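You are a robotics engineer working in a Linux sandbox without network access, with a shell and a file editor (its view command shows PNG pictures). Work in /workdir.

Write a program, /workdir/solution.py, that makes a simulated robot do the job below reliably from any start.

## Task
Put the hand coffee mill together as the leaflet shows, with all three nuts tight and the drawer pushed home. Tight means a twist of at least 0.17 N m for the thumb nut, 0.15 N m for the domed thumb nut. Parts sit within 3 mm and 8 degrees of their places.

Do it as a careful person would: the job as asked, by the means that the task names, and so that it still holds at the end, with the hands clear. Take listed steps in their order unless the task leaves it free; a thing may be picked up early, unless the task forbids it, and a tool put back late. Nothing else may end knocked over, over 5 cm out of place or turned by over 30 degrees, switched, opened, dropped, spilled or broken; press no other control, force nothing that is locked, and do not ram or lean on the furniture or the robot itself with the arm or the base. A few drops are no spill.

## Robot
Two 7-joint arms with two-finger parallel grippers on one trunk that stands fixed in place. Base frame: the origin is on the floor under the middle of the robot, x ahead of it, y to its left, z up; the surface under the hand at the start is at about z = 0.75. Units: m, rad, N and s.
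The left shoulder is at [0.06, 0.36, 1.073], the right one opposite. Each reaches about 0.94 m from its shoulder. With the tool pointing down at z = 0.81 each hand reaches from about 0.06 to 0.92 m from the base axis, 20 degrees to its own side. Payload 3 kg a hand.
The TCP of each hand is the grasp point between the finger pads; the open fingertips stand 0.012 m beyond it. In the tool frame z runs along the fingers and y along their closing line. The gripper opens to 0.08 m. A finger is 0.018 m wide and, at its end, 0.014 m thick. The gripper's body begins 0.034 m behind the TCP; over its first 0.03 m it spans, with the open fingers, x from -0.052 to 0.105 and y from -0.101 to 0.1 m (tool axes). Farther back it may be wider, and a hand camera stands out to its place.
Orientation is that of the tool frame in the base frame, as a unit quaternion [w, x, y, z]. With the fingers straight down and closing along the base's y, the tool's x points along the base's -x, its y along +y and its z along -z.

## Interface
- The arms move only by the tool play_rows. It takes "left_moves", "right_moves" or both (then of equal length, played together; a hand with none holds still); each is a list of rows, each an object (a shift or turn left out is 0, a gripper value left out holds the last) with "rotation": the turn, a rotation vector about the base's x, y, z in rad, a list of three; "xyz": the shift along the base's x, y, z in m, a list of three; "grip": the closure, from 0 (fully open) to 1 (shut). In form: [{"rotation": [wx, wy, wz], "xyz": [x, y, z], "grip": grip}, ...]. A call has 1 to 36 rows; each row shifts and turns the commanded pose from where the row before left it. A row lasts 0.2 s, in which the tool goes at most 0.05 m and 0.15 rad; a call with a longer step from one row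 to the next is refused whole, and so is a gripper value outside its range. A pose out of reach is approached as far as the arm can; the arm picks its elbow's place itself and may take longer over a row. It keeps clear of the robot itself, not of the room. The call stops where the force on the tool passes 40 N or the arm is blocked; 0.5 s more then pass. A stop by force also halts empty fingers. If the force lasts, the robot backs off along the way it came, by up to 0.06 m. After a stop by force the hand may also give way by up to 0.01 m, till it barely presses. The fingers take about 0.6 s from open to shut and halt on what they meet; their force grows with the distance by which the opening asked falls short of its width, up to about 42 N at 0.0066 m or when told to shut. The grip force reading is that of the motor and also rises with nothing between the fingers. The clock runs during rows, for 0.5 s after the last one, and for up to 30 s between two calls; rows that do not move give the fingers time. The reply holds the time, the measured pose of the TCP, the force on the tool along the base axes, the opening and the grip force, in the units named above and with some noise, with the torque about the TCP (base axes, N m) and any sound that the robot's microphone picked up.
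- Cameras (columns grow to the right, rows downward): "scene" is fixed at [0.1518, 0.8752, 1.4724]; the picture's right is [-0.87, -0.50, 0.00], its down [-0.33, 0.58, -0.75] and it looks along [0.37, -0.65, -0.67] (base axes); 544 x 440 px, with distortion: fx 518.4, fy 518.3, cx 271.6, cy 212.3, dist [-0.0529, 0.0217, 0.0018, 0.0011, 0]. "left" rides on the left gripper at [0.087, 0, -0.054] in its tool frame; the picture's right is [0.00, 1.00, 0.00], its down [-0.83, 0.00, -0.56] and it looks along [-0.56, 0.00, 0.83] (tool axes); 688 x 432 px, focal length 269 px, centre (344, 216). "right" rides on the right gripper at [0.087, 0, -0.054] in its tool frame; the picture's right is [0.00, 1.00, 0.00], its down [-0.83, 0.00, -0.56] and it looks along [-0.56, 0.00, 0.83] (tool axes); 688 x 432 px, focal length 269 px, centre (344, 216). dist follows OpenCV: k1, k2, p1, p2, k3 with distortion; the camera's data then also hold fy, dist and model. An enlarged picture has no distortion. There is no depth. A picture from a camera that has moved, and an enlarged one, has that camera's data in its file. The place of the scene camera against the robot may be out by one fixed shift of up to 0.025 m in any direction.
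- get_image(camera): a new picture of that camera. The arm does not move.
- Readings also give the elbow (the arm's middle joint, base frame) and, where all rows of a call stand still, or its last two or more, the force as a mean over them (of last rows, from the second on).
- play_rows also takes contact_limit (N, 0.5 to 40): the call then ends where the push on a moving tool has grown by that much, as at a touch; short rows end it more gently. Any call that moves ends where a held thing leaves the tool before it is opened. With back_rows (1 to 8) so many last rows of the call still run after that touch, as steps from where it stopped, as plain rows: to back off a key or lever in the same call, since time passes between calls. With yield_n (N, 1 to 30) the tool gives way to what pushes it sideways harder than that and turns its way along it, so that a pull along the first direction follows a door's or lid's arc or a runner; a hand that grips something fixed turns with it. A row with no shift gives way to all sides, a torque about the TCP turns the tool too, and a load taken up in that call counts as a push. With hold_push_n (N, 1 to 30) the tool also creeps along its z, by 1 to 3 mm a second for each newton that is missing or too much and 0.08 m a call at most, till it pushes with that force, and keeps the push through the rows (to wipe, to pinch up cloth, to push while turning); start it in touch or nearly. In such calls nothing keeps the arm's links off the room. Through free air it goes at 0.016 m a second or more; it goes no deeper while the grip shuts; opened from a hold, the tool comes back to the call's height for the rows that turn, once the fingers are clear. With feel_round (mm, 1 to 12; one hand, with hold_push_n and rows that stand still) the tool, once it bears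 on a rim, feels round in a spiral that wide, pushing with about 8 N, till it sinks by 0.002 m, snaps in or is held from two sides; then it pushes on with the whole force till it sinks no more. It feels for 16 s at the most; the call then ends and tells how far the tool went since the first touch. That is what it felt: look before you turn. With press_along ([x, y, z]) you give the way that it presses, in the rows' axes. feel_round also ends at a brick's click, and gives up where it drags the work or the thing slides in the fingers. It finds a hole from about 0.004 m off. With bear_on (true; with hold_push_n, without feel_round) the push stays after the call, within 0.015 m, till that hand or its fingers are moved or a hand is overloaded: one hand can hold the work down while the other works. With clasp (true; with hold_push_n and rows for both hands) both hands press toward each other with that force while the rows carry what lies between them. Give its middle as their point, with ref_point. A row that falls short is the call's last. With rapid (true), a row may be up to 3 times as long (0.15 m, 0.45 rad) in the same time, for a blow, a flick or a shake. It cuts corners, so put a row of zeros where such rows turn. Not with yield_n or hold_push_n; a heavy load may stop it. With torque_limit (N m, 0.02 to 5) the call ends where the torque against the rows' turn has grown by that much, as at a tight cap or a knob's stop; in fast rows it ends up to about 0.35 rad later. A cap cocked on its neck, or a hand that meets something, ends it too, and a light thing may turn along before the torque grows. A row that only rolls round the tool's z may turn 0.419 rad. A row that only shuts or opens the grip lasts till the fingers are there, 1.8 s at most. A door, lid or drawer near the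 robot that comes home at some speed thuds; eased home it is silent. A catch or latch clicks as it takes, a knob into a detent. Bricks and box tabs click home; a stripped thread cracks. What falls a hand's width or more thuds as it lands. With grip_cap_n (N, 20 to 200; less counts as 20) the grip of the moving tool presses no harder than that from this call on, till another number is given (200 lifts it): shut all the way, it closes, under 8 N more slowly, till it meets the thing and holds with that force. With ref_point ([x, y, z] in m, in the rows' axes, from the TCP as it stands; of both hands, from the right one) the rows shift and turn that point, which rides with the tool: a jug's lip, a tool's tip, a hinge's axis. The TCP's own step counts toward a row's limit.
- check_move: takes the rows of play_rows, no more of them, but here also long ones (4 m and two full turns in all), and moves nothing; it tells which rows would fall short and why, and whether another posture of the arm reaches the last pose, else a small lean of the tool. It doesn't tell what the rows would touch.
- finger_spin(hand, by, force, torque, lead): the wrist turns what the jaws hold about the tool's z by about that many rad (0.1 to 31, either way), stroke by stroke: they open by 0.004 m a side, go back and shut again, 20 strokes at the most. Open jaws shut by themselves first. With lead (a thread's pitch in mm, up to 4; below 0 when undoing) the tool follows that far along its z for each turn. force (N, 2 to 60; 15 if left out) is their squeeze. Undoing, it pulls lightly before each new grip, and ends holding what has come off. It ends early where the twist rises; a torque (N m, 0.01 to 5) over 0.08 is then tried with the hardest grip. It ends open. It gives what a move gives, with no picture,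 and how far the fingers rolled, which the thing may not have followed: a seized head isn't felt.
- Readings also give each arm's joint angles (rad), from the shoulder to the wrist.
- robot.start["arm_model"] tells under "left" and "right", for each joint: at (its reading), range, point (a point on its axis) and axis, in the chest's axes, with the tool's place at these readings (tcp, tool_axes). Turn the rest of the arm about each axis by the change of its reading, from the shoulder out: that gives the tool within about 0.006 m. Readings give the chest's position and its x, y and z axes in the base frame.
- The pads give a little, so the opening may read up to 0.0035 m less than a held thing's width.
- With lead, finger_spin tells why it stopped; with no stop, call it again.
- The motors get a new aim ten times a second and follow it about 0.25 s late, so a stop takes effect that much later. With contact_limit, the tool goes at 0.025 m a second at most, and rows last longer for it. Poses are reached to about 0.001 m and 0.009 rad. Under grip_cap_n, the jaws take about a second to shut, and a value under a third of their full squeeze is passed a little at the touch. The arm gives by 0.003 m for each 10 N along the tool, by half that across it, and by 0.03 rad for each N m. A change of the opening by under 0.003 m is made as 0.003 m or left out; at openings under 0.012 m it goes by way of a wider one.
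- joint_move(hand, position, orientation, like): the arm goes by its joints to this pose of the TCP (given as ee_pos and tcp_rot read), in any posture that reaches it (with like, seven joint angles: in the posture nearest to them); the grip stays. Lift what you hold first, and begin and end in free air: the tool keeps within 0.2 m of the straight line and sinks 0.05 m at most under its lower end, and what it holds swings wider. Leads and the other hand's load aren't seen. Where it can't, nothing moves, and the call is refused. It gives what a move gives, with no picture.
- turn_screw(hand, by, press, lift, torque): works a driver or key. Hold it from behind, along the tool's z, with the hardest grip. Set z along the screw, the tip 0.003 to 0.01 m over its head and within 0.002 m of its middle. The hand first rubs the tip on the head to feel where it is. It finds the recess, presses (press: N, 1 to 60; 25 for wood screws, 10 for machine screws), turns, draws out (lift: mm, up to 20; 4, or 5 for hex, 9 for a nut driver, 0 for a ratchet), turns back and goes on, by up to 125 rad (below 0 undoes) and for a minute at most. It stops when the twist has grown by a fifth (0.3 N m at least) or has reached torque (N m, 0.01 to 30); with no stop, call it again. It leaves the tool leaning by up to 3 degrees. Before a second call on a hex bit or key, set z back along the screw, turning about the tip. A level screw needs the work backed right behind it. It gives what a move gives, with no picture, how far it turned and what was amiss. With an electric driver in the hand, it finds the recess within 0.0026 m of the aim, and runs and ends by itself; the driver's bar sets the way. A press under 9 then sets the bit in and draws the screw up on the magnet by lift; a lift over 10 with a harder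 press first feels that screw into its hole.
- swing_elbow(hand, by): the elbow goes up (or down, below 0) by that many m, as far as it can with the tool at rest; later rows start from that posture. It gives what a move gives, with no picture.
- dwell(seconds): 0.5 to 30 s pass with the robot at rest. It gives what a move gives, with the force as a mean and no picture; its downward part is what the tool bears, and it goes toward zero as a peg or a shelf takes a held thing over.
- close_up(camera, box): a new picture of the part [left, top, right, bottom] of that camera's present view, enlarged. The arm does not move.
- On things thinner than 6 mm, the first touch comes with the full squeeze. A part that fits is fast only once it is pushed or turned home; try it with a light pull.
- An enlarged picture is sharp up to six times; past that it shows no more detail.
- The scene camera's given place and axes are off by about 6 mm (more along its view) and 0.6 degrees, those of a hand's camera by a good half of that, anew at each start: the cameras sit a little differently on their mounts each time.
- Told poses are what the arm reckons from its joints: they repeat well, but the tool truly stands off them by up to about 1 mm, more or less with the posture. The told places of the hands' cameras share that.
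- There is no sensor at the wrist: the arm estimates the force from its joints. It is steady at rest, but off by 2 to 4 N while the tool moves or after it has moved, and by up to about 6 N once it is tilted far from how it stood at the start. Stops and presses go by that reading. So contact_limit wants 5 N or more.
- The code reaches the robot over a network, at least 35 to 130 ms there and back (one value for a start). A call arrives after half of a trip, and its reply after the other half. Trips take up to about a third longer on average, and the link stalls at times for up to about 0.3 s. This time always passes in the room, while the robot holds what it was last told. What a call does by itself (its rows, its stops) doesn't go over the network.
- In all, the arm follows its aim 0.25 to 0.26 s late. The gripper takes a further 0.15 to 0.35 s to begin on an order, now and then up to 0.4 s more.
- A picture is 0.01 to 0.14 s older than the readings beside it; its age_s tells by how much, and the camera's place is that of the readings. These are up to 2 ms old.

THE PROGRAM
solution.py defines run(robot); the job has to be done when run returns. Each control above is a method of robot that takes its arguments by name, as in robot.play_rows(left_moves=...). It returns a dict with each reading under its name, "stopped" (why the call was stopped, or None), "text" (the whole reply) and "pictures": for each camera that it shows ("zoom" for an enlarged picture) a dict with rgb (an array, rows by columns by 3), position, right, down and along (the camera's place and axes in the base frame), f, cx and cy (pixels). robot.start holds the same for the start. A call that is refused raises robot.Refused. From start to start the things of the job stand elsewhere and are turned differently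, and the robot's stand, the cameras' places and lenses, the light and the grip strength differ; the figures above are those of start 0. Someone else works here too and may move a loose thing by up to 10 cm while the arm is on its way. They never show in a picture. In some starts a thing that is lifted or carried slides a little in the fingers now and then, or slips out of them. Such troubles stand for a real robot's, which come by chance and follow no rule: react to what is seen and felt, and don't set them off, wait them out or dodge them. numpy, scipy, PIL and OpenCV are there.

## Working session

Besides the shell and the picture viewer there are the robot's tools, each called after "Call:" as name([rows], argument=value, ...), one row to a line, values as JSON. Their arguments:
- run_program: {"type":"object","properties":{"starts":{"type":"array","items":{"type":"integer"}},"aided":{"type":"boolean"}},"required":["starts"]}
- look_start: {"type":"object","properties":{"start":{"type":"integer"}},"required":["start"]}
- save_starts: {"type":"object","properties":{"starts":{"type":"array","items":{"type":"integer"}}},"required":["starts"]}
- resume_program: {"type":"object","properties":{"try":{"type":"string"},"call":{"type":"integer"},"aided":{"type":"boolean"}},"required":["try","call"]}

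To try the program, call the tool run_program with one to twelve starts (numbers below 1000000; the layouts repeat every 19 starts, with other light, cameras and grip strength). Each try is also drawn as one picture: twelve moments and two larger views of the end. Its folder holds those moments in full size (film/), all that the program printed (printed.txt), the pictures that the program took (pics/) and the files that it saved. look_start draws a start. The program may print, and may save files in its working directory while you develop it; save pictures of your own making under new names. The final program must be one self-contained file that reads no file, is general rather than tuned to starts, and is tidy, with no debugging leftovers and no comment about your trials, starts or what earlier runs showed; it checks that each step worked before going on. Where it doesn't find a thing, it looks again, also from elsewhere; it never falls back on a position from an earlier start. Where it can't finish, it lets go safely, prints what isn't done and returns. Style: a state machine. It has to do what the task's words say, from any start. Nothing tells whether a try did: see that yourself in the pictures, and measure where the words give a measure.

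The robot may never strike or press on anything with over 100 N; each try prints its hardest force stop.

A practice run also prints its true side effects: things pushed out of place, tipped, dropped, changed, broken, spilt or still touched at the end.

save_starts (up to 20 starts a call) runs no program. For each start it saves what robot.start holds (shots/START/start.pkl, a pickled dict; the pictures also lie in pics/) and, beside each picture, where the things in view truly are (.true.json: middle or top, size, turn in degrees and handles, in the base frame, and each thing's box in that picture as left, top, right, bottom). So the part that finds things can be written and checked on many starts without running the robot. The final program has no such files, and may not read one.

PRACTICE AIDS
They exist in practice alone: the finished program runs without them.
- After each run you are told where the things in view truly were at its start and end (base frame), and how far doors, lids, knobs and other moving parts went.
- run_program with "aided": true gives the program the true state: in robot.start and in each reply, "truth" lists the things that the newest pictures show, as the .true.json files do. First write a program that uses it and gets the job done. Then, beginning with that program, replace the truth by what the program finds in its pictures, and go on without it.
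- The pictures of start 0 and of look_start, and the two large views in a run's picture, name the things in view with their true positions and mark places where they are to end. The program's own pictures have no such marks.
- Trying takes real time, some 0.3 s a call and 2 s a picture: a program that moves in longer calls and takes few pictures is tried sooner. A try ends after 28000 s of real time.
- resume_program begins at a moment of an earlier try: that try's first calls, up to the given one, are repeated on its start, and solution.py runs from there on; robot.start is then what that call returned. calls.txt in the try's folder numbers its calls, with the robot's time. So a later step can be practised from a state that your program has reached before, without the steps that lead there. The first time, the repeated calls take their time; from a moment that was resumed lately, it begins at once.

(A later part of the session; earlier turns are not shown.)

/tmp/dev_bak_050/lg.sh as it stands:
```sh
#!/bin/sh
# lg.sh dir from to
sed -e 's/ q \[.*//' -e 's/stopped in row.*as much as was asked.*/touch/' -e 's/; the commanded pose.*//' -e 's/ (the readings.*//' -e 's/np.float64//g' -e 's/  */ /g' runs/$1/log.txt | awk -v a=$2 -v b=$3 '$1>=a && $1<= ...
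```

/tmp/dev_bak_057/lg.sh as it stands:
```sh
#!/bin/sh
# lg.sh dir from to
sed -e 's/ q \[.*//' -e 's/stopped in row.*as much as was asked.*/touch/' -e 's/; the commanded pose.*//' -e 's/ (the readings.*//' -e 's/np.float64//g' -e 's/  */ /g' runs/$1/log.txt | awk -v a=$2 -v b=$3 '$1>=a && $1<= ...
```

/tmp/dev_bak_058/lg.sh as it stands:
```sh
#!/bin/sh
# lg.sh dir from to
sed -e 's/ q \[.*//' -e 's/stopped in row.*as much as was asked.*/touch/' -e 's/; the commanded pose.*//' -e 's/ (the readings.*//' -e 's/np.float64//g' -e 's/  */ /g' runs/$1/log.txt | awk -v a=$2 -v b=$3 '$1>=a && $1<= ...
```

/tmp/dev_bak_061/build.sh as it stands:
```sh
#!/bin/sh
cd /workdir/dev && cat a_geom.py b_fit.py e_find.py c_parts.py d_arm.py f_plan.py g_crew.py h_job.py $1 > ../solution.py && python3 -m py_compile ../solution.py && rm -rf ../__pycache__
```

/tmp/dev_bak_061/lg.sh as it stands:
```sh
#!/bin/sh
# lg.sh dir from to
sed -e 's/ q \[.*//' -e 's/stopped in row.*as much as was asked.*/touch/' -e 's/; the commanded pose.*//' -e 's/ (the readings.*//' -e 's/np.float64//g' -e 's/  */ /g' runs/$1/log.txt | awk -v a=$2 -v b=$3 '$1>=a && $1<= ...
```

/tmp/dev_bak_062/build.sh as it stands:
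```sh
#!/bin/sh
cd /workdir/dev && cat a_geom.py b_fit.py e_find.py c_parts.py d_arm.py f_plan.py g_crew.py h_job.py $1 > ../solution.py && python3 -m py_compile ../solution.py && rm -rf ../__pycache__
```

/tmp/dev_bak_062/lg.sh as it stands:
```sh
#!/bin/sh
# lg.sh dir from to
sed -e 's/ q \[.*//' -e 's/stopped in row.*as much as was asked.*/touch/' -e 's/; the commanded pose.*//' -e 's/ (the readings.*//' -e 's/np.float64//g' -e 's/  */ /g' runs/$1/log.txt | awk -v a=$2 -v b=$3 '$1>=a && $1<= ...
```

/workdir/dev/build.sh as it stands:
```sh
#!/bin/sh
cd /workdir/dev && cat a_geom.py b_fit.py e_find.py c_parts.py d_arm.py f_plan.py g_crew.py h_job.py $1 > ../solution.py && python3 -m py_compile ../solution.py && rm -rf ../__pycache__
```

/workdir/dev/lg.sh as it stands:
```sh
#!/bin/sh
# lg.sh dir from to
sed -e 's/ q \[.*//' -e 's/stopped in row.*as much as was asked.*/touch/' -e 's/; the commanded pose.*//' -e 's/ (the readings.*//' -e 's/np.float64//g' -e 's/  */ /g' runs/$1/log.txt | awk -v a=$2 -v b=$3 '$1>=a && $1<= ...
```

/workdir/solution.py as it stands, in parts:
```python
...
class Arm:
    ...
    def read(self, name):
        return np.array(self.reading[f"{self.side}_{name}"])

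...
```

```bash
cd /workdir; sh dev/lg.sh 063_start213 0 2000 190
```

```text
 247.3 c116 PLAN spindle
 247.3 c116 move left spindle at [625.9 433.6 768.1] y-16.7 t97.2 h-1.3>-1.3 lean -0.30>-0.31 to [618.5 655.2 768.0] y-16.8 t96.7 cpu 7.7
 247.3 c116 GRASP spindle
 257.3 c118 fit d000 match spindle met 0.63 d [-0.3 0.7 1.7] [ 0.4 -0.1 0. ] rel [-47.5 -152.2 18.9] y130.9 t97.6
 259.9 c120 feel short -0.2 F [-1.5, -1.7, 1.5] side [-0.1 0. -0.2]
 263.5 c124 grip 9.3 45.3
 264.6 c126 fit d001 match spindle met 0.19 d [-0.3 0.5 0.6] [-0.9 0.2 0.7] rel [-47.0 -152.9 39.7] y130.8 t96.3
 264.6 c126 fit d002 match spindle met 0.25 d [-3.1 2.8 5.4] [-2.4 1.1 -1.7] rel [-45.8 -156.3 44.5] y128.0 t94.6
 264.6 c127 fit d003 match spindle met 0.25 d [ 0.7 3.7 -1.8] [ 2.1 -0.2 -3.8] rel [-47.2 -147.5 57.6] y138.1 t122.2
 264.6 c127 SETBACK the spindle does not sit in the fingers as it should
 264.6 c127 RECOVER spindle
 264.6 c128 fit d004 match spindle met 0.17 d [ 0.7 -1. -0.2] [-0.9 0.3 0.4] rel [-47.0 -151.2 38.9] y130.5 t96.3
 264.6 c128 fit d005 match spindle met 0.25 d [-3.5 2.1 4.5] [-2.4 0.9 -0.4] rel [-45.2 -156.0 43.6] y129.3 t94.7
 264.6 c129 fit d006 match spindle met 0.25 d [ 0.5 3.6 -1.5] [ 2.3 -0.2 -3.8] rel [-47.0 -147.6 57.9] y138.2 t122.4
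 264.6 c129 CARRY spindle
 270.2 c130 SET_DOWN spindle
 270.2 c131 fit d007 match spindle met 0.19 d [-0.3 -0.8 -0.2] [-0.7 0.3 -0.8] [639.1 634.4 899.1] y-18.0 t96.3
 270.2 c131 fit d008 match spindle met 0.17 d [-2.5 1.2 0.9] [-4.7 1.8 -1.2] [636.8 636.4 900.3] y-19.6 t92.0
 270.2 c132 fit d009 match spindle met 0.26 d [0.3 1.3 0.5] [-2.1 1.5 -2. ] [641.7 628.9 920.2] y-10.0 t117.7
 277.6 c133 feel short 2.6 F [-2.3, -0.7, 0.5] side [-0.3 0.3 2.6]
 278.8 c134 grip 20.2 0.0
 280.0 c135 PLAN spindle
 280.0 c135 FIND spindle
 286.8 c137 call swing_elbow 1.9s None 
 290.1 c140 make_out d010 spindle met 0.54 ev 108 [639.1 635.5 768.0] y-17.1 t96.9 -> [610.8 641.1 768.6] y175.8 t97.2
 300.4 c144 make_out d011 spindle met 0.53 ev 91 [610.8 641.1 768.6] y175.8 t97.2 -> [611.5 641.8 768.7] y-164.5 t97.0
 300.4 c144 PLAN spindle
 300.4 c144 move left spindle at [611.5 641.8 768.7] y-164.5 t97.0 h-1.3>-1.0 lean 0.80>-0.89 fit cpu 0.7
 300.4 c144 GRASP spindle
 307.4 c146 fit d012 match spindle met 0.65 d [-0.6 -0.7 1.5] [ 0.2 0.1 -0.1] [610.9 641.1 770.2] y-164.6 t97.2
 310.1 c148 feel short 0.9 F [-3.3, -1.1, 1.9] side [-0.7 0.3 0.9]
 313.6 c152 grip 9.3 45.1
 314.6 c154 fit d013 match spindle met 0.64 d [-0.7 1.6 0.1] [ 0.1 -0. 0.4] [610.2 641.9 789.4] y-164.3 t97.0
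 314.6 c154 CARRY spindle
 321.2 c156 call swing_elbow 2.0s None 
 321.2 c156 SEAT spindle
 321.2 c157 fit d014 match spindle met 0.78 d [0.3 0.5 0.9] [-0.4 -0.4 -0. ] rel [-0.8 -0.6 111.6] y-0.2 t0.5
 321.2 c158 fit d015 sight_case case met 0.16 d [ 1.4 -1. 0. ] [-0. -0. 0.5] [668.9 279.5 750.8] y-147.0 t0.1
 321.2 c158 fit d016 sight_case case met 0.45 d [ 2.1 -6.6 0.1] [-0. -0. 7.3] [669.6 273.8 750.9] y-140.2 t0.0
 321.2 c158 SETBACK the case is not where it was seen
 321.2 c158 RECOVER spindle
 322.4 c160 fit d017 match spindle met 0.73 d [-0.3 -0.3 -0. ] [0.1 0.1 0. ] rel [-0.6 -0.7 111.2] y-0.2 t0.3
 322.4 c160 CARRY spindle
 326.0 c161 SET_DOWN spindle
 326.0 c162 fit d018 match spindle met 0.72 d [-0.3 0.1 -0.2] [0.1 0.2 0. ] [619.7 579.9 764.1] y-147.5 t0.4
 329.7 c166 feel short 1.1 F [-3.4, -1.6, 2.6] side [-0.1 0.5 1.1]
 331.1 c167 grip 19.2 0.1
 332.2 c169 fit d019 match spindle met 0.69 d [ 0. -0.1 0.4] [ 0. -0.1 -0. ] [620.5 579.5 750.4] y-148.0 t0.1
 332.2 c169 PLAN spindle
 332.2 c169 FIND spindle
 354.2 c181 spot case 0.45 [683.1 258.3 750.9] y40.1 t0.1 | 0.17 [670.2 273.6 750.5] y40.2 t0.1 | 0.13 [710.3 226.1 750.8] y130.4 t0.1 tint [[0.12, 0.08], [0.3, -0.13]]
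 354.2 c181 orient [683.1 258.3 750.9] y-139.9 t0.0 tops [0.65, 0.56] fronts [53, -35, 14, -15]
 377.5 c190 calib left [-0.8 -0.06 1.45] [-0.0027 -0.0007 0.0045] met 0.68 [682.7 257.9 751.2] y-140.0 t0.0
 377.5 c190 orient [682.7 257.9 751.2] y-140.0 t0.0 tops [0.68, 0.59] fronts [111, -34, 15, -11]
 377.5 c190 PLAN spindle
 377.5 c190 LEAVE spindle
```

```bash
cd /workdir && sh dev/lg.sh 062_start213 100 226 190; ls runs/063_start213 runs/063_start213/film
```

```text
 117.5 c49 fit d000 match case met 0.82 d [-0.9 -0.1 -0.4] [-0. -0.2 -0.1] [695.1 292.8 750.7] y56.5 t0.2
 120.0 c51 feel short -0.2 F [-2.2, -0.6, 2.7] side [-0.7 -0.9 -0.2]
 124.1 c55 grip 49.6 45.2
 124.8 c57 fit d001 match case met 0.75 d [-1.9 0.8 2. ] [ 0.1 -0.2 0. ] [694.2 294.5 757.7] y56.6 t1.0
 124.8 c57 CARRY case
 131.1 c58 call play_rows 6.3s stopped in row 27 (left hand): the held thing left the tool
 131.1 c58 travel: the part slipped out of the fingers from [734.8 266.5 845.1] y-123.4 t179.7 h0.99 [0.52, 0.74, -0.44, 1.66, 0.41, 0.83, 0.88] to [626.5 342.8 850.6] y11.6 t179.3 h-2.94 no
 131.1 c58 SETBACK the part slipped out of the fingers
 131.1 c58 RECOVER case
 131.1 c58 PLAN case
 131.1 c58 FIND case
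 153.4 c70 spot case 0.36 [668.2 310.0 750.9] y62.6 t0.1 | 0.11 [641.0 323.8 750.9] y152.7 t0.1 | 0.10 [682.9 302.2 751.1] y62.7 t0.1 tint [[0.19, 0.02], [0.34, -0.09]]
 153.4 c70 orient [668.2 310.0 750.9] y-117.4 t0.0 tops [0.58, 0.49] fronts [39, -31, -5, -14]
 175.4 c78 calib left [-0.64 0.43 1.29] [-0.0009 -0.0008 0.0032] met 0.61 [667.7 309.8 750.8] y-117.5 t0.1
 175.4 c78 orient [667.7 309.8 750.8] y-117.5 t0.1 tops [0.61, 0.52] fronts [117, -31, -3, -23]
 175.4 c78 PLAN case
 175.4 c78 move left case at [667.7 309.8 750.8] y-117.5 t0.1 h-2.1>-2.6 lean 0.00>-0.00 to [667.7 279.8 750.0] y-147.5 t0.0 cpu 11.5
 175.4 c78 GRASP case
 192.0 c80 fit d002 match case met 0.85 d [ 0.7 -0. 0.3] [-0. 0.1 -0.1] [668.4 309.8 751.2] y-117.6 t0.0
 194.5 c82 feel short -0.2 F [0.8, -1.0, 2.8] side [ 0.1 -0.4 -0.2]
 198.6 c86 grip 49.6 44.8
 199.7 c88 fit d003 match case met 0.82 d [-0.1 -0.2 0.1] [ 0. -0.1 -0. ] [668.0 310.1 758.8] y-117.4 t0.3
 199.7 c88 CARRY case
 201.7 c89 SET_DOWN case
 201.7 c90 fit d004 match case met 0.81 d [ 0. -1.1 -0.3] [ 0. 0. -0.2] [668.9 279.3 763.9] y-147.5 t0.2
 205.7 c94 feel short 1.9 F [-1.5, -2.0, -4.6] side [-0.8 -0.6 1.9]
 206.6 c95 grip 60.5 0.1
 207.8 c97 fit d005 match case met 0.85 d [0.6 0.6 0.8] [ 0. -0. 0.2] [667.5 280.5 750.8] y-147.5 t0.0
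 207.8 c97 PLAN case
 207.8 c97 PLAN case
 207.8 c97 move left spindle at [626.4 600.0 751.3] y0.0 t0.1 h-2.4>-3.1 lean -0.00>-0.00 fit cpu 0.5
 207.8 c97 GRASP spindle
 215.6 c99 fit d006 match spindle met 0.72 d [ 0.7 -0.4 -0.6] [-0. -0. -0.] [627.1 599.6 750.7] y-0.0 t0.1
 218.1 c101 feel short 0.5 F [-1.0, -0.5, 3.5] side [0.5 0.5 0.5]
 221.8 c105 grip 9.9 45.1
 222.8 c107 fit d007 match spindle met 0.78 d [ 0.3 -0.6 0.5] [-0.1 0.3 0. ] [626.7 599.5 770.5] y-0.0 t0.2
 222.8 c107 CARRY spindle
 225.6 c108 call play_rows 2.8s stopped in row 10 (left hand): the held thing left the tool
 225.6 c108 travel: the part slipped out of the fingers from [626.7 599.5 858.2] y45.0 t179.8 h-2.36 [-0.01, 0.53, -0.41, 1.96, 0.31, 0.71, -2.96] to [667.2 280.7 948.5] y2.6 t179.9 h-3.10 n
 225.6 c108 SETBACK the part slipped out of the fingers
 225.6 c108 RECOVER spindle
 225.6 c108 PLAN spindle
 225.6 c108 FIND spindle
runs/063_start213:
calls.txt
d000_spindle0.jpg
d001_spindle0.jpg
d002_spindle0.jpg
d003_spindle0.jpg
d004_spindle0.jpg
d005_spindle0.jpg
d006_spindle0.jpg
d007_spindle0.jpg
d008_spindle0.jpg
d009_spindle0.jpg
d010_ex0.jpg
d010_ex1.jpg
d011_ex0.jpg
d011_ex1.jpg
d012_spindle0.jpg
d013_spindle0.jpg
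d014_spindle0.jpg
d015_case0.jpg
d016_case0.jpg
d017_spindle0.jpg
d018_spindle0.jpg
d019_spindle0.jpg
film
film.png
log.txt
pics
printed.txt
solution.py
st116.pk
st135.pk
st144.pk
st169.pk
st190.pk
start.pk

runs/063_start213/film:
00_0s.png
01_18s.png
02_34s.png
03_70s.png
04_124s.png
05_139s.png
06_175s.png
07_203s.png
08_246s.png
09_297s.png
10_331s.png
11_384s.png
```

View /workdir/runs/063_start213/film.png

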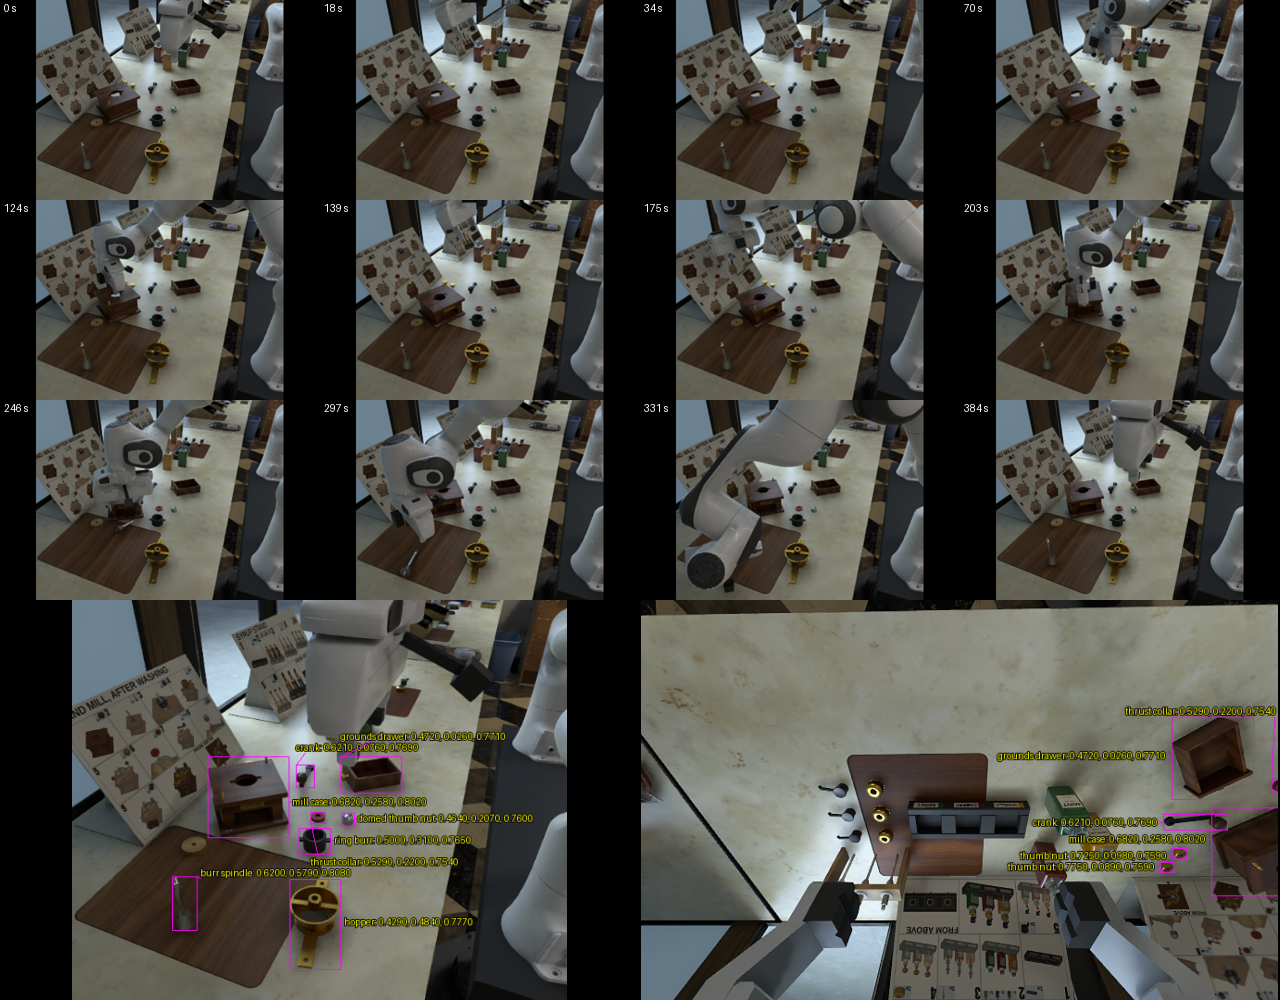

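```bash
cd /workdir && cat dev/a_geom.py dev/b_fit.py
```

```text
"""Puts the hand coffee mill together as its leaflet shows.

The left hand's camera first surveys the table. Parts are found and measured by laying models of their edges onto
pictures; whatever else stands there is kept as a relief to stay clear of. The parts are then fitted in the
leaflet's order. Each is measured again where it lies, in the fingers and before its place, is brought home by
touch, and is seen to sit there before the next is taken. Nuts are screwed down till they are seen to be home and
withstand their twist. A part that is lost, lies badly or is in the way is looked for and put down anew.

Poses are 4 x 4 matrices in the base frame. Lengths are in m unless they are said to be in mm.
The state machine is the class Job, at the end.
"""

import math
from collections import Counter, namedtuple
from contextlib import suppress
from dataclasses import dataclass, replace
from enum import Enum, auto
from functools import cached_property
from itertools import islice, pairwise, product

import cv2
import numpy as np
from scipy.spatial import ConvexHull, cKDTree
from scipy.spatial.transform import Rotation

MM = 1e-3
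X, Y, Z = np.eye(3)
TABLE = 0.75
NEAR_EDGE = 0.25            # the table begins beyond this x


class Setback(Exception):
    """A step did not go as planned."""


# --------------------------------------------------------------------------- poses

def turn(vector):
    return cv2.Rodrigues(np.asarray(vector, float))[0]


def turn_between(start, end):
    """The rotation vector, in the outer axes, that takes one orientation to another."""
    return Rotation.from_matrix(end[:3, :3] @ start[:3, :3].T).as_rotvec()


def angle_between(one, other):
    return np.linalg.norm(turn_between(one, other))


def pose(position=(0, 0, 0), rotation=None, yaw=0.0):
    result = np.eye(4)
    result[:3, :3] = turn(Z * yaw) if rotation is None else rotation
    result[:3, 3] = position
    return result


def inverse(frame):
    return pose(-frame[:3, :3].T @ frame[:3, 3], frame[:3, :3].T)


def carry(frame, points):
    return np.asarray(points) @ frame[:3, :3].T + frame[:3, 3]


def nudged(frame, step):
    """The frame shifted by step[:3] and turned about its origin by step[3:], in the outer axes."""
    return pose(frame[:3, 3] + step[:3], turn(step[3:]) @ frame[:3, :3])


def shifted(frame, shift):
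    return pose(frame[:3, 3] + shift, frame[:3, :3])


def at_height(frame, z):
    return shifted(frame, Z * (z - frame[2, 3]))


def pivoted(frame, point, vector):
    """The frame turned about a point."""
    return pose(point, turn(vector)) @ shifted(frame, -point)


def apart(one, other):
    return np.linalg.norm(one[:3, 3] - other[:3, 3])


def yaw_of(frame):
    return math.atan2(frame[1, 0], frame[0, 0])


def tilt_of(frame):
    return math.acos(np.clip(frame[2, 2], -1, 1))


def wrap(angle, period=2 * math.pi):
    return (angle + period / 2) % period - period / 2


def level(angle):
    return np.array([math.cos(angle), math.sin(angle), 0])


def unit(vector):
    return vector / np.maximum(np.linalg.norm(vector, axis=-1, keepdims=True), 1e-12)


# --------------------------------------------------------------------------- shapes

SIDES = np.array([turn(Z * 2.4 * k) @ turn(Y * math.acos(1 - (k + 0.5) / 100)) @ Z for k in range(200)])   # all round


class Shape:
    """A rigid thing made of turned and box-shaped solids, with the edges that a camera sees of it.

    Measures are given in mm and kept in m.
    """

    def __init__(self, spacing=1.0):
        self.spacing = spacing * MM
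        self.points, self.tangents = np.zeros((0, 3)), np.zeros((0, 3))
        self.lathes, self.boxes = [], []

    def _add(self, points, tangents):
        self.points = np.vstack([self.points, points])
        self.tangents = np.vstack([self.tangents, np.broadcast_to(tangents, points.shape)])
        return self

    def _shares(self, length, least=2):
        count = max(least, int(length / self.spacing))
        return (np.arange(count) + 0.5) / count

    def _ring(self, radius, height):
        angle = 2 * math.pi * self._shares(2 * math.pi * radius, 12)
        out = np.stack([np.cos(angle), np.sin(angle), 0 * angle], 1)
        return out * radius + Z * height, np.cross(Z, out)

    def line(self, *corners):
        for a, b in pairwise(np.array(corners) * MM):
            self._add(a + np.outer(self._shares(np.linalg.norm(b - a)), b - a), unit(b - a))
        return self

    def circle(self, radius, at):
        points, tangents = self._ring(radius * MM, 0)
        return self._add(points + np.array(at) * MM, tangents)

    def box(self, xs, ys, zs, edges=True):
        self.boxes.append(np.sort([xs, ys, zs]).T * MM)
        if edges:
            for z in zs:
                self.line(*[(xs[i], ys[j], z) for i, j in ((0, 0), (0, 1), (1, 1), (1, 0), (0, 0))])
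            for x in xs:
                for y in ys:
                    self.line((x, y, zs[0]), (x, y, zs[1]))
        return self

    def lathe(self, profile, at=(0, 0, 0), rotation=None, soft=()):
        """A turned solid from its (radius, height) corners; the soft ones show only in outline."""
        frame = pose(np.array(at) * MM, rotation)
        profile = np.array(profile) * MM
        self.lathes.append((frame, profile, soft))
        for i, (radius, height) in enumerate(profile):
            closes = i == len(profile) - 1 and np.allclose(profile[0], profile[-1])
            if radius > 0 and i not in soft and not closes:
                points, tangents = self._ring(radius, height)
                self._add(carry(frame, points), tangents @ frame[:3, :3].T)
        return self

    def _outlines(self, eye):
        """Where the sight lines from the eye graze the turned solids."""
        for frame, profile, soft in self.lathes:
            e = carry(inverse(frame), eye)
            far, bearing = max(math.hypot(e[0], e[1]), 1e-9), math.atan2(e[1], e[0])
            rise, flare = np.diff(profile[:, 1]), np.diff(profile[:, 0])
            for (r, z), dr, dz in zip(profile, flare, rise):
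                cosine = (r + dr / dz * (e[2] - z)) / far if abs(dz) > 0.4 * MM else 2
                for angle in (bearing + s * math.acos(cosine) for s in (-1, 1) if abs(cosine) < 1):
                    along = level(angle) * dr + Z * dz
                    points = level(angle) * r + Z * z + np.outer(self._shares(math.hypot(dr, dz), 1), along)
                    yield carry(frame, points), np.tile(frame[:3, :3] @ unit(along), (len(points), 1))
            for i in soft:
                points, tangents = self._ring(*profile[i])
                out, sight = np.cross(tangents, Z), e - points
                before, after = (((out * rise[k] - Z * flare[k]) * sight).sum(1) for k in (i - 1, i))
                grazed = before * after < 0
                yield carry(frame, points[grazed]), tangents[grazed] @ frame[:3, :3].T

    @cached_property
    def cloud(self):
        """Points all over the surface, for keeping clear of it."""
        gap, patches = 3 * max(self.spacing, 1.6 * MM), []
        for low, high in self.boxes:
            ticks = [np.linspace(a, b, 2 + int((b - a) / gap)) for a, b in zip(low, high)]
            grid = np.stack(np.meshgrid(*ticks), -1).reshape(-1, 3)
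            patches.append(grid[((grid == low) | (grid == high)).any(1)])
        for frame, profile, _ in self.lathes:
            for a, b in pairwise(profile):
                for radius, height in np.linspace(a, b, 2 + int(np.linalg.norm(b - a) / gap))[1:]:
                    angle = np.linspace(0, 2 * math.pi, 6 + int(2 * math.pi * radius / gap), endpoint=False)
                    ring = np.stack([radius * np.cos(angle), radius * np.sin(angle), height + 0 * angle], 1)
                    patches.append(carry(frame, ring))
        return np.vstack(patches)

    @cached_property
    def creases(self):
        """Points along the edges of its boxes, even those that are too faint for fitting."""
        return np.vstack([np.zeros((0, 3)), *(Shape(1.5).box(*box.T / MM).points for box in self.boxes)])

    @cached_property
    def bounds(self):
        return np.array([self.cloud.min(0), self.cloud.max(0)])

    @cached_property
    def looks(self):
        """For each of the sides, some of the edge points seen from there, about its middle, and their directions."""
        middle = self.bounds.mean(0)
        looks = (np.array(self.edges(middle + 0.35 * side)) - [[middle], [0 * X]] for side in SIDES)
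        return np.array([look[:, np.linspace(0, look.shape[1] - 1, 64).astype(int)] for look in looks], np.float32)

    def hides(self, points, eye):
        """Which of the points this shape hides from the eye."""
        middle, radius = self.bounds.mean(0), np.linalg.norm(np.ptp(self.bounds, axis=0)) / 2
        hidden = np.linalg.norm(np.cross(unit(eye - points), middle - eye), axis=1) < radius
        if hidden.any():
            hidden[hidden] = self._blocks(points[hidden], eye)
        return hidden

    def _blocks(self, points, eye):
        skin = 0.6 * MM
        ways = unit(eye - points)
        reach = np.linalg.norm(eye - points, axis=1)
        hidden = np.zeros(len(points), bool)
        with np.errstate(divide="ignore", invalid="ignore"):
            for low, high in self.boxes:
                a, b = (low + 0.05 * MM - points) / ways, (high - 0.05 * MM - points) / ways
                enter, leave = np.minimum(a, b).max(1), np.maximum(a, b).min(1)
                hidden |= (leave > np.maximum(enter, skin)) & (enter < reach)
            for frame, profile, _ in self.lathes:
                o, d = carry(inverse(frame), points), ways @ frame[:3, :3]
                oo, od, dd = ((u[:, :2] * v[:, :2]).sum(1) for u, v in ((o, o), (o, d), (d, d)))
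                for (r0, z0), (r1, z1) in pairwise(profile):
                    if abs(z1 - z0) < 1e-6:
                        t = (z0 - o[:, 2]) / d[:, 2]
                        r = np.sqrt(oo + 2 * t * od + t * t * dd)
                        hidden |= (t > skin) & (t < reach) & ((r - r0) * (r - r1) < 0)
                        continue
                    slope = (r1 - r0) / (z1 - z0)
                    r, dr = r0 + slope * (o[:, 2] - z0), slope * d[:, 2]
                    a, b, c = dd - dr * dr, od - r * dr, oo - r * r
                    root = np.sqrt(b * b - a * c)
                    for t in ((-b - root) / a, (-b + root) / a):
                        z = o[:, 2] + t * d[:, 2]
                        hidden |= (t > skin) & (t < reach) & ((z - z0) * (z - z1) < 0)
        return hidden

    def edges(self, eye):
        """The edge points that are seen from the eye, with their directions."""
        found = [(self.points, self.tangents), *self._outlines(eye)]
        points, tangents = (np.vstack(column) for column in zip(*found))
        seen = ~self.hides(points, eye)
        return points[seen], tangents[seen]


# --------------------------------------------------------------------------- pictures and fitting

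class View:
    """A picture, the place of its camera, and the things known to stand in front of it."""

    def __init__(self, picture, mount=None):
        self.rgb = picture["rgb"]
        self.f = picture["f"]
        self.centre = np.array([picture["cx"], picture["cy"]]) - 0.5
        axes = np.array([picture["right"], picture["down"], picture["along"]]).T
        self.told = pose(picture["position"], Rotation.from_matrix(axes).as_matrix())
        self.camera = self.told if mount is None else self.told @ mount
        self.screens = []
        self.earlier = None         # a view from the same place, taken before the thing that is sought came there
        self._reduced, self._unexplained = {}, None

    def reduced(self, n):
        """The picture, its dark parts lifted, halved n times."""
        if n not in self._reduced:
            image = np.sqrt(self.rgb.astype(np.float32) / 255)
            if n:
                image = cv2.resize(image, None, fx=0.5 ** n, fy=0.5 ** n, interpolation=cv2.INTER_AREA)
            self._reduced[n] = cv2.GaussianBlur(image, (0, 0), 0.7)
        return self._reduced[n]

    def pixels(self, seen):
        """Where points that are given in the camera's axes lie in the picture."""
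        return self.centre + self.f * seen[..., :2] / np.maximum(seen[..., 2:], 1e-3)

    def project(self, points):
        return self.pixels(carry(inverse(self.camera), points))

    def inside(self, pixels, margin=3):
        size = np.array(self.rgb.shape[1::-1])
        return ((pixels > margin) & (pixels < size - 1 - margin)).all(-1)

    def shows(self, points, own=None):
        """Which of these points lie in the picture and behind none of its screens but their own."""
        shown = self.inside(self.project(points))
        for shape, frame in self.screens:
            if shape is not own:
                back = inverse(frame)
                shown[shown] = ~shape.hides(carry(back, points[shown]), carry(back, self.camera[:3, 3]))
        return shown

    @cached_property
    def unmasked(self):
        """Where the picture is not covered by the hand, which is its first screen."""
        mask = np.ones(self.rgb.shape[:2], np.uint8)
        shape, frame = self.screens[0]
        for box in shape.boxes:
            corners = carry(inverse(self.camera) @ frame, list(product(*box.T)))
            cv2.fillConvexPoly(mask, cv2.convexHull(self.pixels(corners).clip(-9999, 9999).astype(np.int32)), 0)
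        return cv2.erode(mask, np.ones((15, 15)))

    def put_behind(self, screens):
        """Takes note of the things, as (shape, frame), that stand in front of the camera besides the hand."""
        self.screens[1:], self._unexplained = screens, None
        return self

    @property
    def unexplained(self):
        """Where the picture shows neither the hand nor an edge of its other screens."""
        if self._unexplained is None:
            self._unexplained = self.unmasked.copy()
            for shape, frame in self.screens[1:]:
                eye = carry(inverse(frame), self.camera[:3, 3])
                points = np.vstack([shape.edges(eye)[0], shape.creases[~shape.hides(shape.creases, eye)]])
                pixels, radius = self.project(carry(frame, points)), int(1.5 + 1.5 * MM * self.f / np.linalg.norm(eye))
                for pixel in pixels[self.inside(pixels)].round().astype(int):
                    cv2.circle(self._unexplained, pixel.tolist(), radius, 0, -1)
        return self._unexplained

    @property
    def white(self):
        """The colour of the brighter part of the picture, to measure tints against."""
        colours = self.rgb[self.unmasked > 0][::7].astype(float)
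        return np.median(colours[colours.sum(1) > np.percentile(colours.sum(1), 60)], 0)

    def tint(self, shape, frame, white):
        """The logarithms of red and of blue over green on a shape; None if too little of it shows."""
        points = shape.cloud[::len(shape.cloud) // 200 + 1]
        points = carry(frame, points[~shape.hides(points, carry(inverse(frame), self.camera[:3, 3]))])
        points = points[self.shows(points, shape)]
        if len(points) < 10:
            return None
        red, green, blue = np.log((255 * np.median(self.sample(self.project(points)), 0) ** 2 + 3) / white)
        return np.array([red - green, blue - green])

    def sample(self, pixels, n=0):
        grid = ((pixels + 0.5) * 0.5 ** n - 0.5).astype(np.float32)
        flat = grid.reshape(len(grid), -1, 2)
        values = cv2.remap(self.reduced(n), flat, None, cv2.INTER_LINEAR, borderMode=cv2.BORDER_REPLICATE)
        return values.reshape(grid.shape[:-1] + (3,))


class Trace:
    """A shape's edge points in one view, and the picture's edges that run near each of them."""

    FAINT = 0.005

    def __init__(self, view, shape, relative, reach):
        self.view = view
        points, tangents = shape.edges(inverse(relative)[:3, 3])
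        ways = view.pixels(carry(relative, points + tangents * 0.1 * MM)) - view.pixels(carry(relative, points))
        size = view.f * MM / np.maximum(carry(relative, points)[:, 2], 1e-3)
        keep = view.shows(carry(view.camera @ relative, points), shape)
        keep &= np.linalg.norm(ways, axis=1) > 0.03 * size
        self.points, self.size, ways = points[keep], size[keep] / MM, unit(ways[keep])
        self.normals = ways[:, ::-1] * [1, -1]
        self.pixels = view.pixels(carry(relative, self.points))
        self.offsets, self.weights, self.grain = np.zeros((0, 1)), np.zeros((0, 1)), 1
        if len(self.points):
            self._search(ways, reach * np.median(self.size))

    def _search(self, ways, reach):
        n = int(np.clip(math.ceil(math.log2(max(reach, 1) / 12)), 0, 3))
        self.grain = 2 ** n
        span = int(reach / self.grain) + 4
        across = np.arange(-span, span + 1)[None, :, None, None] * self.normals[:, None, None]
        along = np.arange(-2, 3)[None, None, :, None] * ways[:, None, None]
        strip = self.view.sample(self.pixels[:, None, None] + (across + along) * self.grain, n).mean(2)
        slope = np.linalg.norm(strip[:, 2:] - strip[:, :-2], axis=2) / 2
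        left, mid, right = slope[:, :-2], slope[:, 1:-1], slope[:, 2:]
        peaks = np.where((mid > left) & (mid >= right), mid, 0)
        fine = 0.5 * (left - right) / np.minimum(left - 2 * mid + right, -1e-9)
        best = np.argsort(-peaks, axis=1)[:, :4]
        peaks = np.take_along_axis(peaks, best, 1)
        self.offsets = (best - span + 2 + np.take_along_axis(np.clip(fine, -1, 1), best, 1)) * self.grain
        self.weights = peaks ** 2 / (peaks ** 2 + (2 * self.FAINT) ** 2) * np.sqrt(peaks / (peaks[:, :1] + 1e-9))

    def moved(self, relative):
        return ((self.view.pixels(carry(relative, self.points)) - self.pixels) * self.normals).sum(1)

    def likeness(self, moved, width):
        """For each point and each edge near it, how well they agree; and the width used, in pixels."""
        width = np.hypot(width * self.size, 0.6 * self.grain)[:, None]
        return self.weights * np.exp(-0.5 * ((self.offsets - moved[:, None]) / width) ** 2), width[:, 0]

    def met(self, width):
        return self.likeness(np.zeros(len(self.points)), width)[0].max(1)


def adjust(place, start, leeway, reach):
    """Finds the numbers that lay shapes best onto the edges in their views.

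    place(numbers) lists (view, shape, the shape's pose in the camera's axes); leeway tells how far each
    number is expected to stray from its start. Returns the numbers and the share of edges that were met.
    """
    start, leeway = np.array(start, float), np.array(leeway, float)
    free = np.flatnonzero(leeway)
    numbers, fine = start.copy(), 0.12 * MM
    stages = [reach * 0.4 ** k for k in range(8) if reach * 0.4 ** k > 1.1 * MM] + [0.8 * MM, 0.5 * MM]
    for stage in stages:
        traces = [Trace(view, shape, relative, stage) for view, shape, relative in place(numbers)]
        slopes = []
        for i in free:
            tried = place(numbers + 1e-5 * (np.arange(len(numbers)) == i))
            slopes.append(np.concatenate([t.moved(r) for t, (_, _, r) in zip(traces, tried)]) / 1e-5)
        slopes = np.array(slopes).reshape(len(free), -1).T
        ends = np.cumsum([len(t.points) for t in traces])[:-1]
        step, pull = np.zeros(len(free)), 20 / leeway[free] ** 2
        for width in np.geomspace(0.5 * stage, max(0.2 * stage, fine), 6):
            aims, trust = [], []
            for trace, moved in zip(traces, np.split(slopes @ step, ends)):
                likeness, pixels = trace.likeness(moved, width)
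                total = likeness.sum(1)
                aims.append((likeness * trace.offsets).sum(1) / np.maximum(total, 1e-9))
                trust.append(total / (total + 0.15) / pixels ** 2)
            aims, trust = np.concatenate(aims), np.concatenate(trust)
            step = np.linalg.solve(slopes.T @ (slopes * trust[:, None]) + np.diag(pull),
                                   slopes.T @ (trust * aims) - pull * (numbers - start)[free])
        numbers[free] += step
    return numbers, support(place(numbers))


def matches(placed, width=0.2 * MM):
    """For each edge point that should be in sight, how well its picture bears it out, from 0 to 1."""
    return np.concatenate([Trace(*entry, 3 * width).met(width) for entry in placed])


def crosswise(placed, width=0.2 * MM):
    """How many edge points the pictures bear out, but for the direction in which most of those in a picture run."""
    traces = (Trace(*entry, 3 * width) for entry in placed)
    return sum(np.linalg.eigvalsh(t.normals.T * t.met(width) @ t.normals)[0] for t in traces)


def support(placed):
    met = matches(placed)
    return met.sum() / max(len(met), 20)


def laid(shapes, views, frame):
    return [(view, shape, inverse(view.camera) @ frame) for view in views for shape in shapes]


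def locate(shapes, views, guess, leeway, reach):
    """The pose near a guess that some shapes share, and the share of their edges that the views show there.

    The leeway lists how far the guess may be out along and about the base's axes.
    """
    step, met = adjust(lambda step: laid(shapes, views, nudged(guess, step)), np.zeros(6), leeway, reach)
    return nudged(guess, step), met
```

```bash
cd /workdir && cat dev/e_find.py; sh dev/build.sh; awk 'length>120 {print FILENAME": "FNR}' solution.py; python3 -m pyflakes solution.py 2>&1 | head; grep -n "open(\|pickle\|imwrite\|truth\|/workdir\|print(" solution.py; python3 - <<'E'
import ast,re,collections
s=open('/workdir/solution.py').read(); t=ast.parse(s)
words=collections.Counter(re.findall(r'[A-Za-z_]\w*',s))
for n in ast.walk(t):
    if isinstance(n,(ast.FunctionDef,ast.ClassDef)) and words[n.name]<2: print('unused def',n.name)
    if isinstance(n,ast.Name) and isinstance(n.ctx,ast.Store) and words[n.id]<2: print('unused name',n.id,n.lineno)
    if isinstance(n,ast.Attribute) and isinstance(n.ctx,ast.Store) and words[n.attr]<2: print('unused attr',n.attr,n.lineno)
    if isinstance(n,(ast.Import,ast.ImportFrom)):
        for a in n.names:
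            if words[(a.asname or a.name)]<2: print('unused import',a.name)
E
wc solution.py
```

```text
# --------------------------------------------------------------------------- searching pictures

CELL = 2 * MM               # the grain of a bird's-eye map
TILE = 24                   # cells that share one template
WAYS = 8                    # edge directions that are told apart


class Rest:
    """One way in which a shape can lie on a level surface, and how it then looks from each side."""

    def __init__(self, shape, up, symmetry):
        self.shape, self.up = shape, up
        tipped = Rotation.align_vectors([Z], [up])[0].as_matrix()
        cloud = shape.cloud @ tipped.T
        low, high = cloud.min(0), cloud.max(0)
        self.frame = pose(-np.array([*(low + high)[:2] / 2, low[2]]), tipped)
        self.radius = np.linalg.norm(carry(self.frame, shape.cloud)[:, :2], axis=1).max()
        period = 2 * math.pi / (symmetry if abs(up[2]) > 0.99 else 1)
        count = math.ceil(period * self.radius / (3.5 * CELL))
        self.yaws = np.arange(count) * period / count
        self.height = np.median(carry(self.frame, shape.points)[:, 2])
        self._looks = {}

    def look(self, slant, side):
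        """Some of the edge points, with their directions, as seen at this slant from this side."""
        key = (min(round(slant / 0.25), 4), round(side / (math.pi / 8)) % 16)
        if key not in self._looks:
            eye = turn(Z * key[1] * math.pi / 8) @ turn(Y * max(0.25 * key[0], 0.05)) @ Z * 0.45
            points, tangents = self.shape.edges(carry(inverse(self.frame), eye))
            some = np.linspace(0, len(points) - 1, 56).astype(int)
            self._looks[key] = carry(self.frame, points[some]), tangents[some] @ self.frame[:3, :3].T
        return self._looks[key]


def ranked(findings):
    """Findings that begin with their scores, the best first."""
    return sorted(findings, key=lambda finding: -finding[0])


def thinned(ups, symmetry, angle):
    """Those directions in a shape's axes that differ by an angle from all before them, given its symmetry."""
    spins, kept = np.array([turn(Z * k * 2 * math.pi / symmetry) for k in range(symmetry)]), []
    for up in ups:
        if all((spins @ up @ other).max() < math.cos(angle) for other in kept):
            kept.append(up)
    return kept


def stable_ups(shape):
    """The directions, in the shape's axes, that point up when it lies at rest; the lowest ways to lie come first."""
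    faces, middle = ConvexHull(shape.cloud).equations, shape.cloud.mean(0)
    heights = -(faces[:, :3] @ middle + faces[:, 3])
    return [-faces[i, :3] for i in np.argsort(heights)
            if (faces[:, :3] @ (middle + faces[i, :3] * heights[i]) + faces[:, 3]).max() < 0.02 * MM]


def edge_layers(image, shown):
    """For each direction, a map that tells where the edges in the shown part of an image run that way."""
    dx, dy = (cv2.Sobel(image, -1, *order, scale=1 / 8) for order in ((0, 1), (1, 0)))
    xx, xy, yy = (dx * dx).sum(2), (dx * dy).sum(2), (dy * dy).sum(2)
    strength = shown * (xx + yy) / (xx + yy + 0.012 ** 2)
    ways = map(level, np.arange(WAYS) * math.pi / WAYS)
    shares = ((s * s * xx - 2 * s * c * xy + c * c * yy) / (xx + yy + 1e-12) for c, s, _ in ways)
    return np.array([strength * share ** 5 for share in shares], np.float32)


def widened(layers, radii):
    return np.mean([[cv2.dilate(layer, np.ones((2 * radius + 1,) * 2)) for layer in layers] for radius in radii], 0)


def plan_layers(view, height, corner, size):
    """The edge layers of a bird's-eye map of the plane at a height."""
    xs, ys = (corner[i] + CELL * np.arange(size[i]) for i in (0, 1))
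    pixels = view.project(np.stack([*np.meshgrid(xs, ys, indexing="ij"), np.full(size, height)], -1))
    image = view.sample(pixels, int(np.clip(math.log2(CELL * view.f / (view.camera[2, 3] - height)), 0, 3)))
    shown = view.inside(pixels) & (cv2.remap(view.unexplained, pixels.astype(np.float32), None, cv2.INTER_NEAREST) > 0)
    return widened(edge_layers(image, shown), (0, 1, 1))


def edge_map(view, *plane):
    """The layers of the edges that have come since an earlier view, if there is one, with tangles played down."""
    layers = plan_layers(view, *plane)
    if view.earlier:
        layers = np.maximum(layers - plan_layers(view.earlier, *plane), 0)
    return (100 * (layers - 0.8 * layers.mean(0))).astype(np.int8)


def scan(views, rest, area):
    """The likeliest poses, with their scores, of a shape that lies in this way on an area (low, high) of the table."""
    height, pad = TABLE + rest.height, int(rest.radius / CELL) + 50
    tiles = np.ceil((area[1] - area[0]) / (TILE * CELL)).astype(int)
    corner, spins = area[0] - pad * CELL, np.array([turn(Z * yaw) for yaw in rest.yaws])
    maps = [edge_map(view, height, corner, tuple(tiles * TILE + 2 * pad)) for view in views]
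    maps = [np.lib.stride_tricks.sliding_window_view(edges, (TILE, TILE), (1, 2)) for edges in maps]

    def likeness(eye, windows, middle):
        """How well one view bears the shape out, for each of its turns and each cell of a tile."""
        sight = eye - middle
        slant, side = math.acos(unit(sight)[2]), math.atan2(sight[1], sight[0])
        looks = np.array([rest.look(slant, side - yaw) for yaw in rest.yaws]) @ spins.transpose(0, 2, 1)[:, None]
        rays = np.stack([looks[:, 0], looks[:, 0] + looks[:, 1] * MM]) - sight
        spots = eye[:2] + rays[..., :2] * (height - eye[2]) / rays[..., 2:]
        run = spots[1] - spots[0]
        way = np.round(np.arctan2(run[..., 1], run[..., 0]) * WAYS / math.pi).astype(int) % WAYS
        cells = np.round((spots[0] - corner) / CELL - TILE / 2).clip(0, np.array(windows.shape[1:3]) - 1).astype(int)
        return windows[way, cells[..., 0], cells[..., 1]].sum(1, dtype=np.int16).clip(0) / (100 * way.shape[1])

    found = []
    for tile in np.ndindex(*tiles):
        middle = np.array([*area[0] + (np.array(tile) + 0.5) * TILE * CELL, TABLE])
        scores = sum(likeness(view.camera[:3, 3], windows, middle) ** 2 for view, windows in zip(views, maps)
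                     if view.inside(view.project(middle + Z * rest.height), -20))
        if np.any(scores):
            k, *cell = np.unravel_index(scores.argmax(), scores.shape)
            place = middle + np.array([*(np.array(cell) - TILE / 2) * CELL, 0])
            found.append((math.sqrt(scores[k].max()), pose(place, spins[k]) @ rest.frame))
    return ranked(found)[:14]


class Sieve:
    """A search for a shape in any pose at all: of many random poses, the better ones are kept and bettered."""

    ROUNDS = ((1, 2500, 8), (0.6, 700, 16), (0.35, 200, 30), (0.15, 60, 40))    # slack, poses kept, tries for each

    def __init__(self, shape, views, perches):
        """perches(places) tells how high over the table the shape may lie at each of some places."""
        self.shape, self.views, self.perches = shape, views, perches
        self.random = np.random.default_rng(0)
        self.middle = shape.bounds.mean(0)
        self.hull = shape.cloud[ConvexHull(shape.cloud).vertices] - self.middle
        self.radius = np.linalg.norm(self.hull, axis=1).max()

    def floors(self, rotations):
        return TABLE - (rotations[:, 2] @ self.hull.T).min(1)

    def new_edges(self, view, scale):
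        """The edge layers of a view at a scale, less those of an earlier view if there is one."""
        layers = edge_layers(*(cv2.resize(image, None, fx=scale, fy=scale, interpolation=cv2.INTER_AREA)
                               for image in (view.reduced(0), view.unexplained)))
        return np.maximum(layers - widened(self.new_edges(view.earlier, scale), (1,)), 0) if view.earlier else layers

    def map(self, view, place, slack):
        """A scale, and a view's edge layers at it, widened by a slack at a place and with tangles played down."""
        pixel = np.linalg.norm(view.camera[:3, 3] - place) / view.f
        scale = min(pixel / np.clip(slack / 2, 0.4 * MM, 1.5 * MM), 1)
        cells = round(slack * scale / pixel)
        layers = widened(self.new_edges(view, scale), range((cells + 1) // 3, cells + 1))
        return scale, np.pad(layers - 0.6 * layers.mean(0), ((0, 0), (1, 1), (1, 1)))

    def rate(self, maps, rotations, places):
        """How well the views bear out each of many poses."""
        total = 0
        for view, (scale, layers) in zip(self.views, maps):
            axes = (rotations.transpose(0, 2, 1) @ view.camera[:3, :3]).astype(np.float32)
            middles = carry(inverse(view.camera), places)[:, None].astype(np.float32)
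            sides = ((axes * middles).sum(2) @ SIDES.T).argmin(1)
            points, tangents = np.moveaxis(self.shape.looks[sides] @ axes[:, None], 1, 0)
            spots = (points + middles)[..., :2] / (points + middles)[..., 2:]
            run = tangents[..., :2] - spots * tangents[..., 2:]
            way = np.round(np.arctan2(run[..., 0], run[..., 1]) * WAYS / math.pi).astype(int) % WAYS
            cells = ((spots * view.f + view.centre + 0.5) * scale + 1).clip(0, np.array(layers.shape[:0:-1]) - 1)
            total += layers[way, cells[..., 1].astype(int), cells[..., 0].astype(int)].mean(1).clip(0) ** 2
        return total

    def sift(self, centre, reach, count):
        """The likeliest, with their scores, of so many poses whose middles lie within a reach of a centre."""
        rotations = Rotation.random(count, self.random).as_matrix()
        places = centre[:2] + self.random.uniform(-reach, reach, (count, 2))
        places = np.column_stack([places, self.floors(rotations) + self.perches(places)])
        for share, keep, tries in self.ROUNDS:
            slack = share * min(3 * MM + 0.075 * self.radius, reach / 3)
            maps = [self.map(view, centre, slack) for view in self.views]
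            scores = np.hstack([self.rate(maps, *lot) for lot in zip(*(np.array_split(one, 1 + len(one) // 3000)
                                                                       for one in (rotations, places)))])
            rotations, places, scores = (column[np.argsort(-scores)[:keep]] for column in (rotations, places, scores))
            for _ in range(tries):
                steps = self.random.normal(size=(keep, 6)) * self.random.uniform(0.1, 1, (keep, 1)) * slack
                turned = Rotation.from_rotvec(steps[:, 3:] * 1.6 / self.radius).as_matrix() @ rotations
                moved = places + steps[:, :3] * (1, 1, 0.5)
                moved[:, 2] = self.floors(turned) + np.maximum(moved[:, 2] - self.floors(rotations), 0)
                rated = self.rate(maps, turned, moved)
                better = rated > scores
                rotations[better], places[better], scores[better] = turned[better], moved[better], rated[better]
        return ranked((math.sqrt(score), pose(place - rotation @ self.middle, rotation))
                      for score, rotation, place in zip(scores, rotations, places))


def relief(views):
    """Points on whatever stands above the table, from pictures taken a little apart at one height."""
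    def local_mean(values):
        return cv2.blur(values, (5, 5))

    lead = views[0]
    images = [view.reduced(0) / cv2.GaussianBlur(view.reduced(0) + 0.02, (0, 0), 5) for view in views]
    images = [image * view.unmasked[..., None] for view, image in zip(views, images)]
    power = local_mean(((images[0] - local_mean(images[0])) ** 2).sum(2)) + 1e-3
    lens = np.array([[lead.f, 0, lead.centre[0]], [0, lead.f, lead.centre[1]], [0, 0, 1]])
    rays, eye = lead.camera[:3, :3] @ np.linalg.inv(lens), lead.camera[:3, 3]
    drops = 1 / np.arange(1 / (eye[2] - TABLE + 0.03), 1 / (eye[2] - TABLE - 0.28), 0.035)

    def warped(view, image, drop):
        warp = lens @ view.camera[:3, :3].T @ (rays - np.outer(eye - view.camera[:3, 3], rays[2]) / drop)
        return cv2.warpPerspective(image, warp, power.shape[::-1], flags=cv2.WARP_INVERSE_MAP | cv2.INTER_LINEAR)

    costs = np.zeros((len(drops), *power.shape), np.uint8)
    for layer, drop in zip(costs, drops):
        misfit = sum((warped(view, image, drop) - images[0]) ** 2 for view, image in zip(views[1:], images[1:]))
        layer[:] = np.minimum(60 * local_mean(cv2.transform(misfit, np.ones((1, 3)))) / power, 255)
    open_below = cv2.erode(np.min([warped(view, view.unmasked, eye[2] - TABLE) for view in views], 0), np.ones((5, 5)))
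    best, least = costs.argmin(0), costs.min(0)
    for near in range(-4, 5):
        np.put_along_axis(costs, np.clip(best + near, 0, len(drops) - 1)[None], 255, 0)
    sure = (costs.min(0) > 2.0 * least + 6) & (least < 60) & (open_below > 0)
    best = cv2.filterSpeckles(np.where(sure, best, -9).astype(np.int16), -9, 50, 1)[0]
    rows, columns = np.nonzero(best >= 0)
    pixels = np.stack([columns, rows, np.ones(len(rows))], 1)
    nearness, flat = 1 / drops[best[rows, columns]], 1 / (eye[2] - TABLE)
    bias = np.zeros(3)
    for band in (0.1, 0.06, 0.04, 0.03):
        table = np.abs(nearness - flat - pixels @ bias) < band
        bias = np.linalg.lstsq(pixels[table], nearness[table] - flat, rcond=None)[0]
    ways = pixels @ rays.T
    points = eye - ways / (ways[:, 2] * (nearness - pixels @ bias))[:, None]
    return points[points[:, 2] > TABLE + 0.011]


def skyline(points):
    """A cloud over the tops and down the sides of whatever the points lie on."""
    gap, low, size = 6 * MM, np.array([0.1, -0.7]), (170, 280)
    cells = np.round((points[:, :2] - low) / gap).astype(int)
    within = ((cells >= 0) & (cells < size)).all(1)
    tops, counts = np.zeros(size, np.float32), np.zeros(size)
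    np.maximum.at(tops, tuple(cells[within].T), points[within, 2] - TABLE)
    np.add.at(counts, tuple(cells[within].T), 1)
    tops = cv2.morphologyEx(tops * (counts > 5), cv2.MORPH_CLOSE, np.ones((7, 7)))
    count, islands = cv2.connectedComponents(cv2.dilate((tops > 0).astype(np.uint8), np.ones((3, 3))))
    cores = cv2.erode(tops, np.ones((3, 3))) > 0
    tops[np.bincount(islands[cores], minlength=count)[islands] == 0] = 0
    summits = (tops > 0.07) & (tops > cv2.dilate(tops, np.ones((11, 11))) - 0.015)
    tops[summits] += 0.035              # a clear top, such as a bottle's neck, does not show in the pictures
    feet, cloud = cv2.erode(tops, np.ones((3, 3))), []
    for under in np.arange(0, 0.34, 2 * gap):
        cells = np.argwhere((tops > 0) & (tops - under >= feet))
        cloud.append(np.column_stack([low + gap * cells, TABLE + tops[tuple(cells.T)] - under]))
    return np.vstack(cloud)
python3.13: No module named pyflakes
2478:        print(f"{self.step.name}: {trouble}")
2913:        print(f"Not done: {', '.join(undone)}." if undone else "The mill is put together.")
unused def plan
unused def check
unused def set_down
unused def tighten
unused def recover
  2918  19012 151383 solution.py
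```

```bash
cd /workdir && cp solution.py /tmp/solution_final_064.py && rm -rf /tmp/dev_bak_064 && cp -r dev /tmp/dev_bak_064
```

```text
(no output)
```

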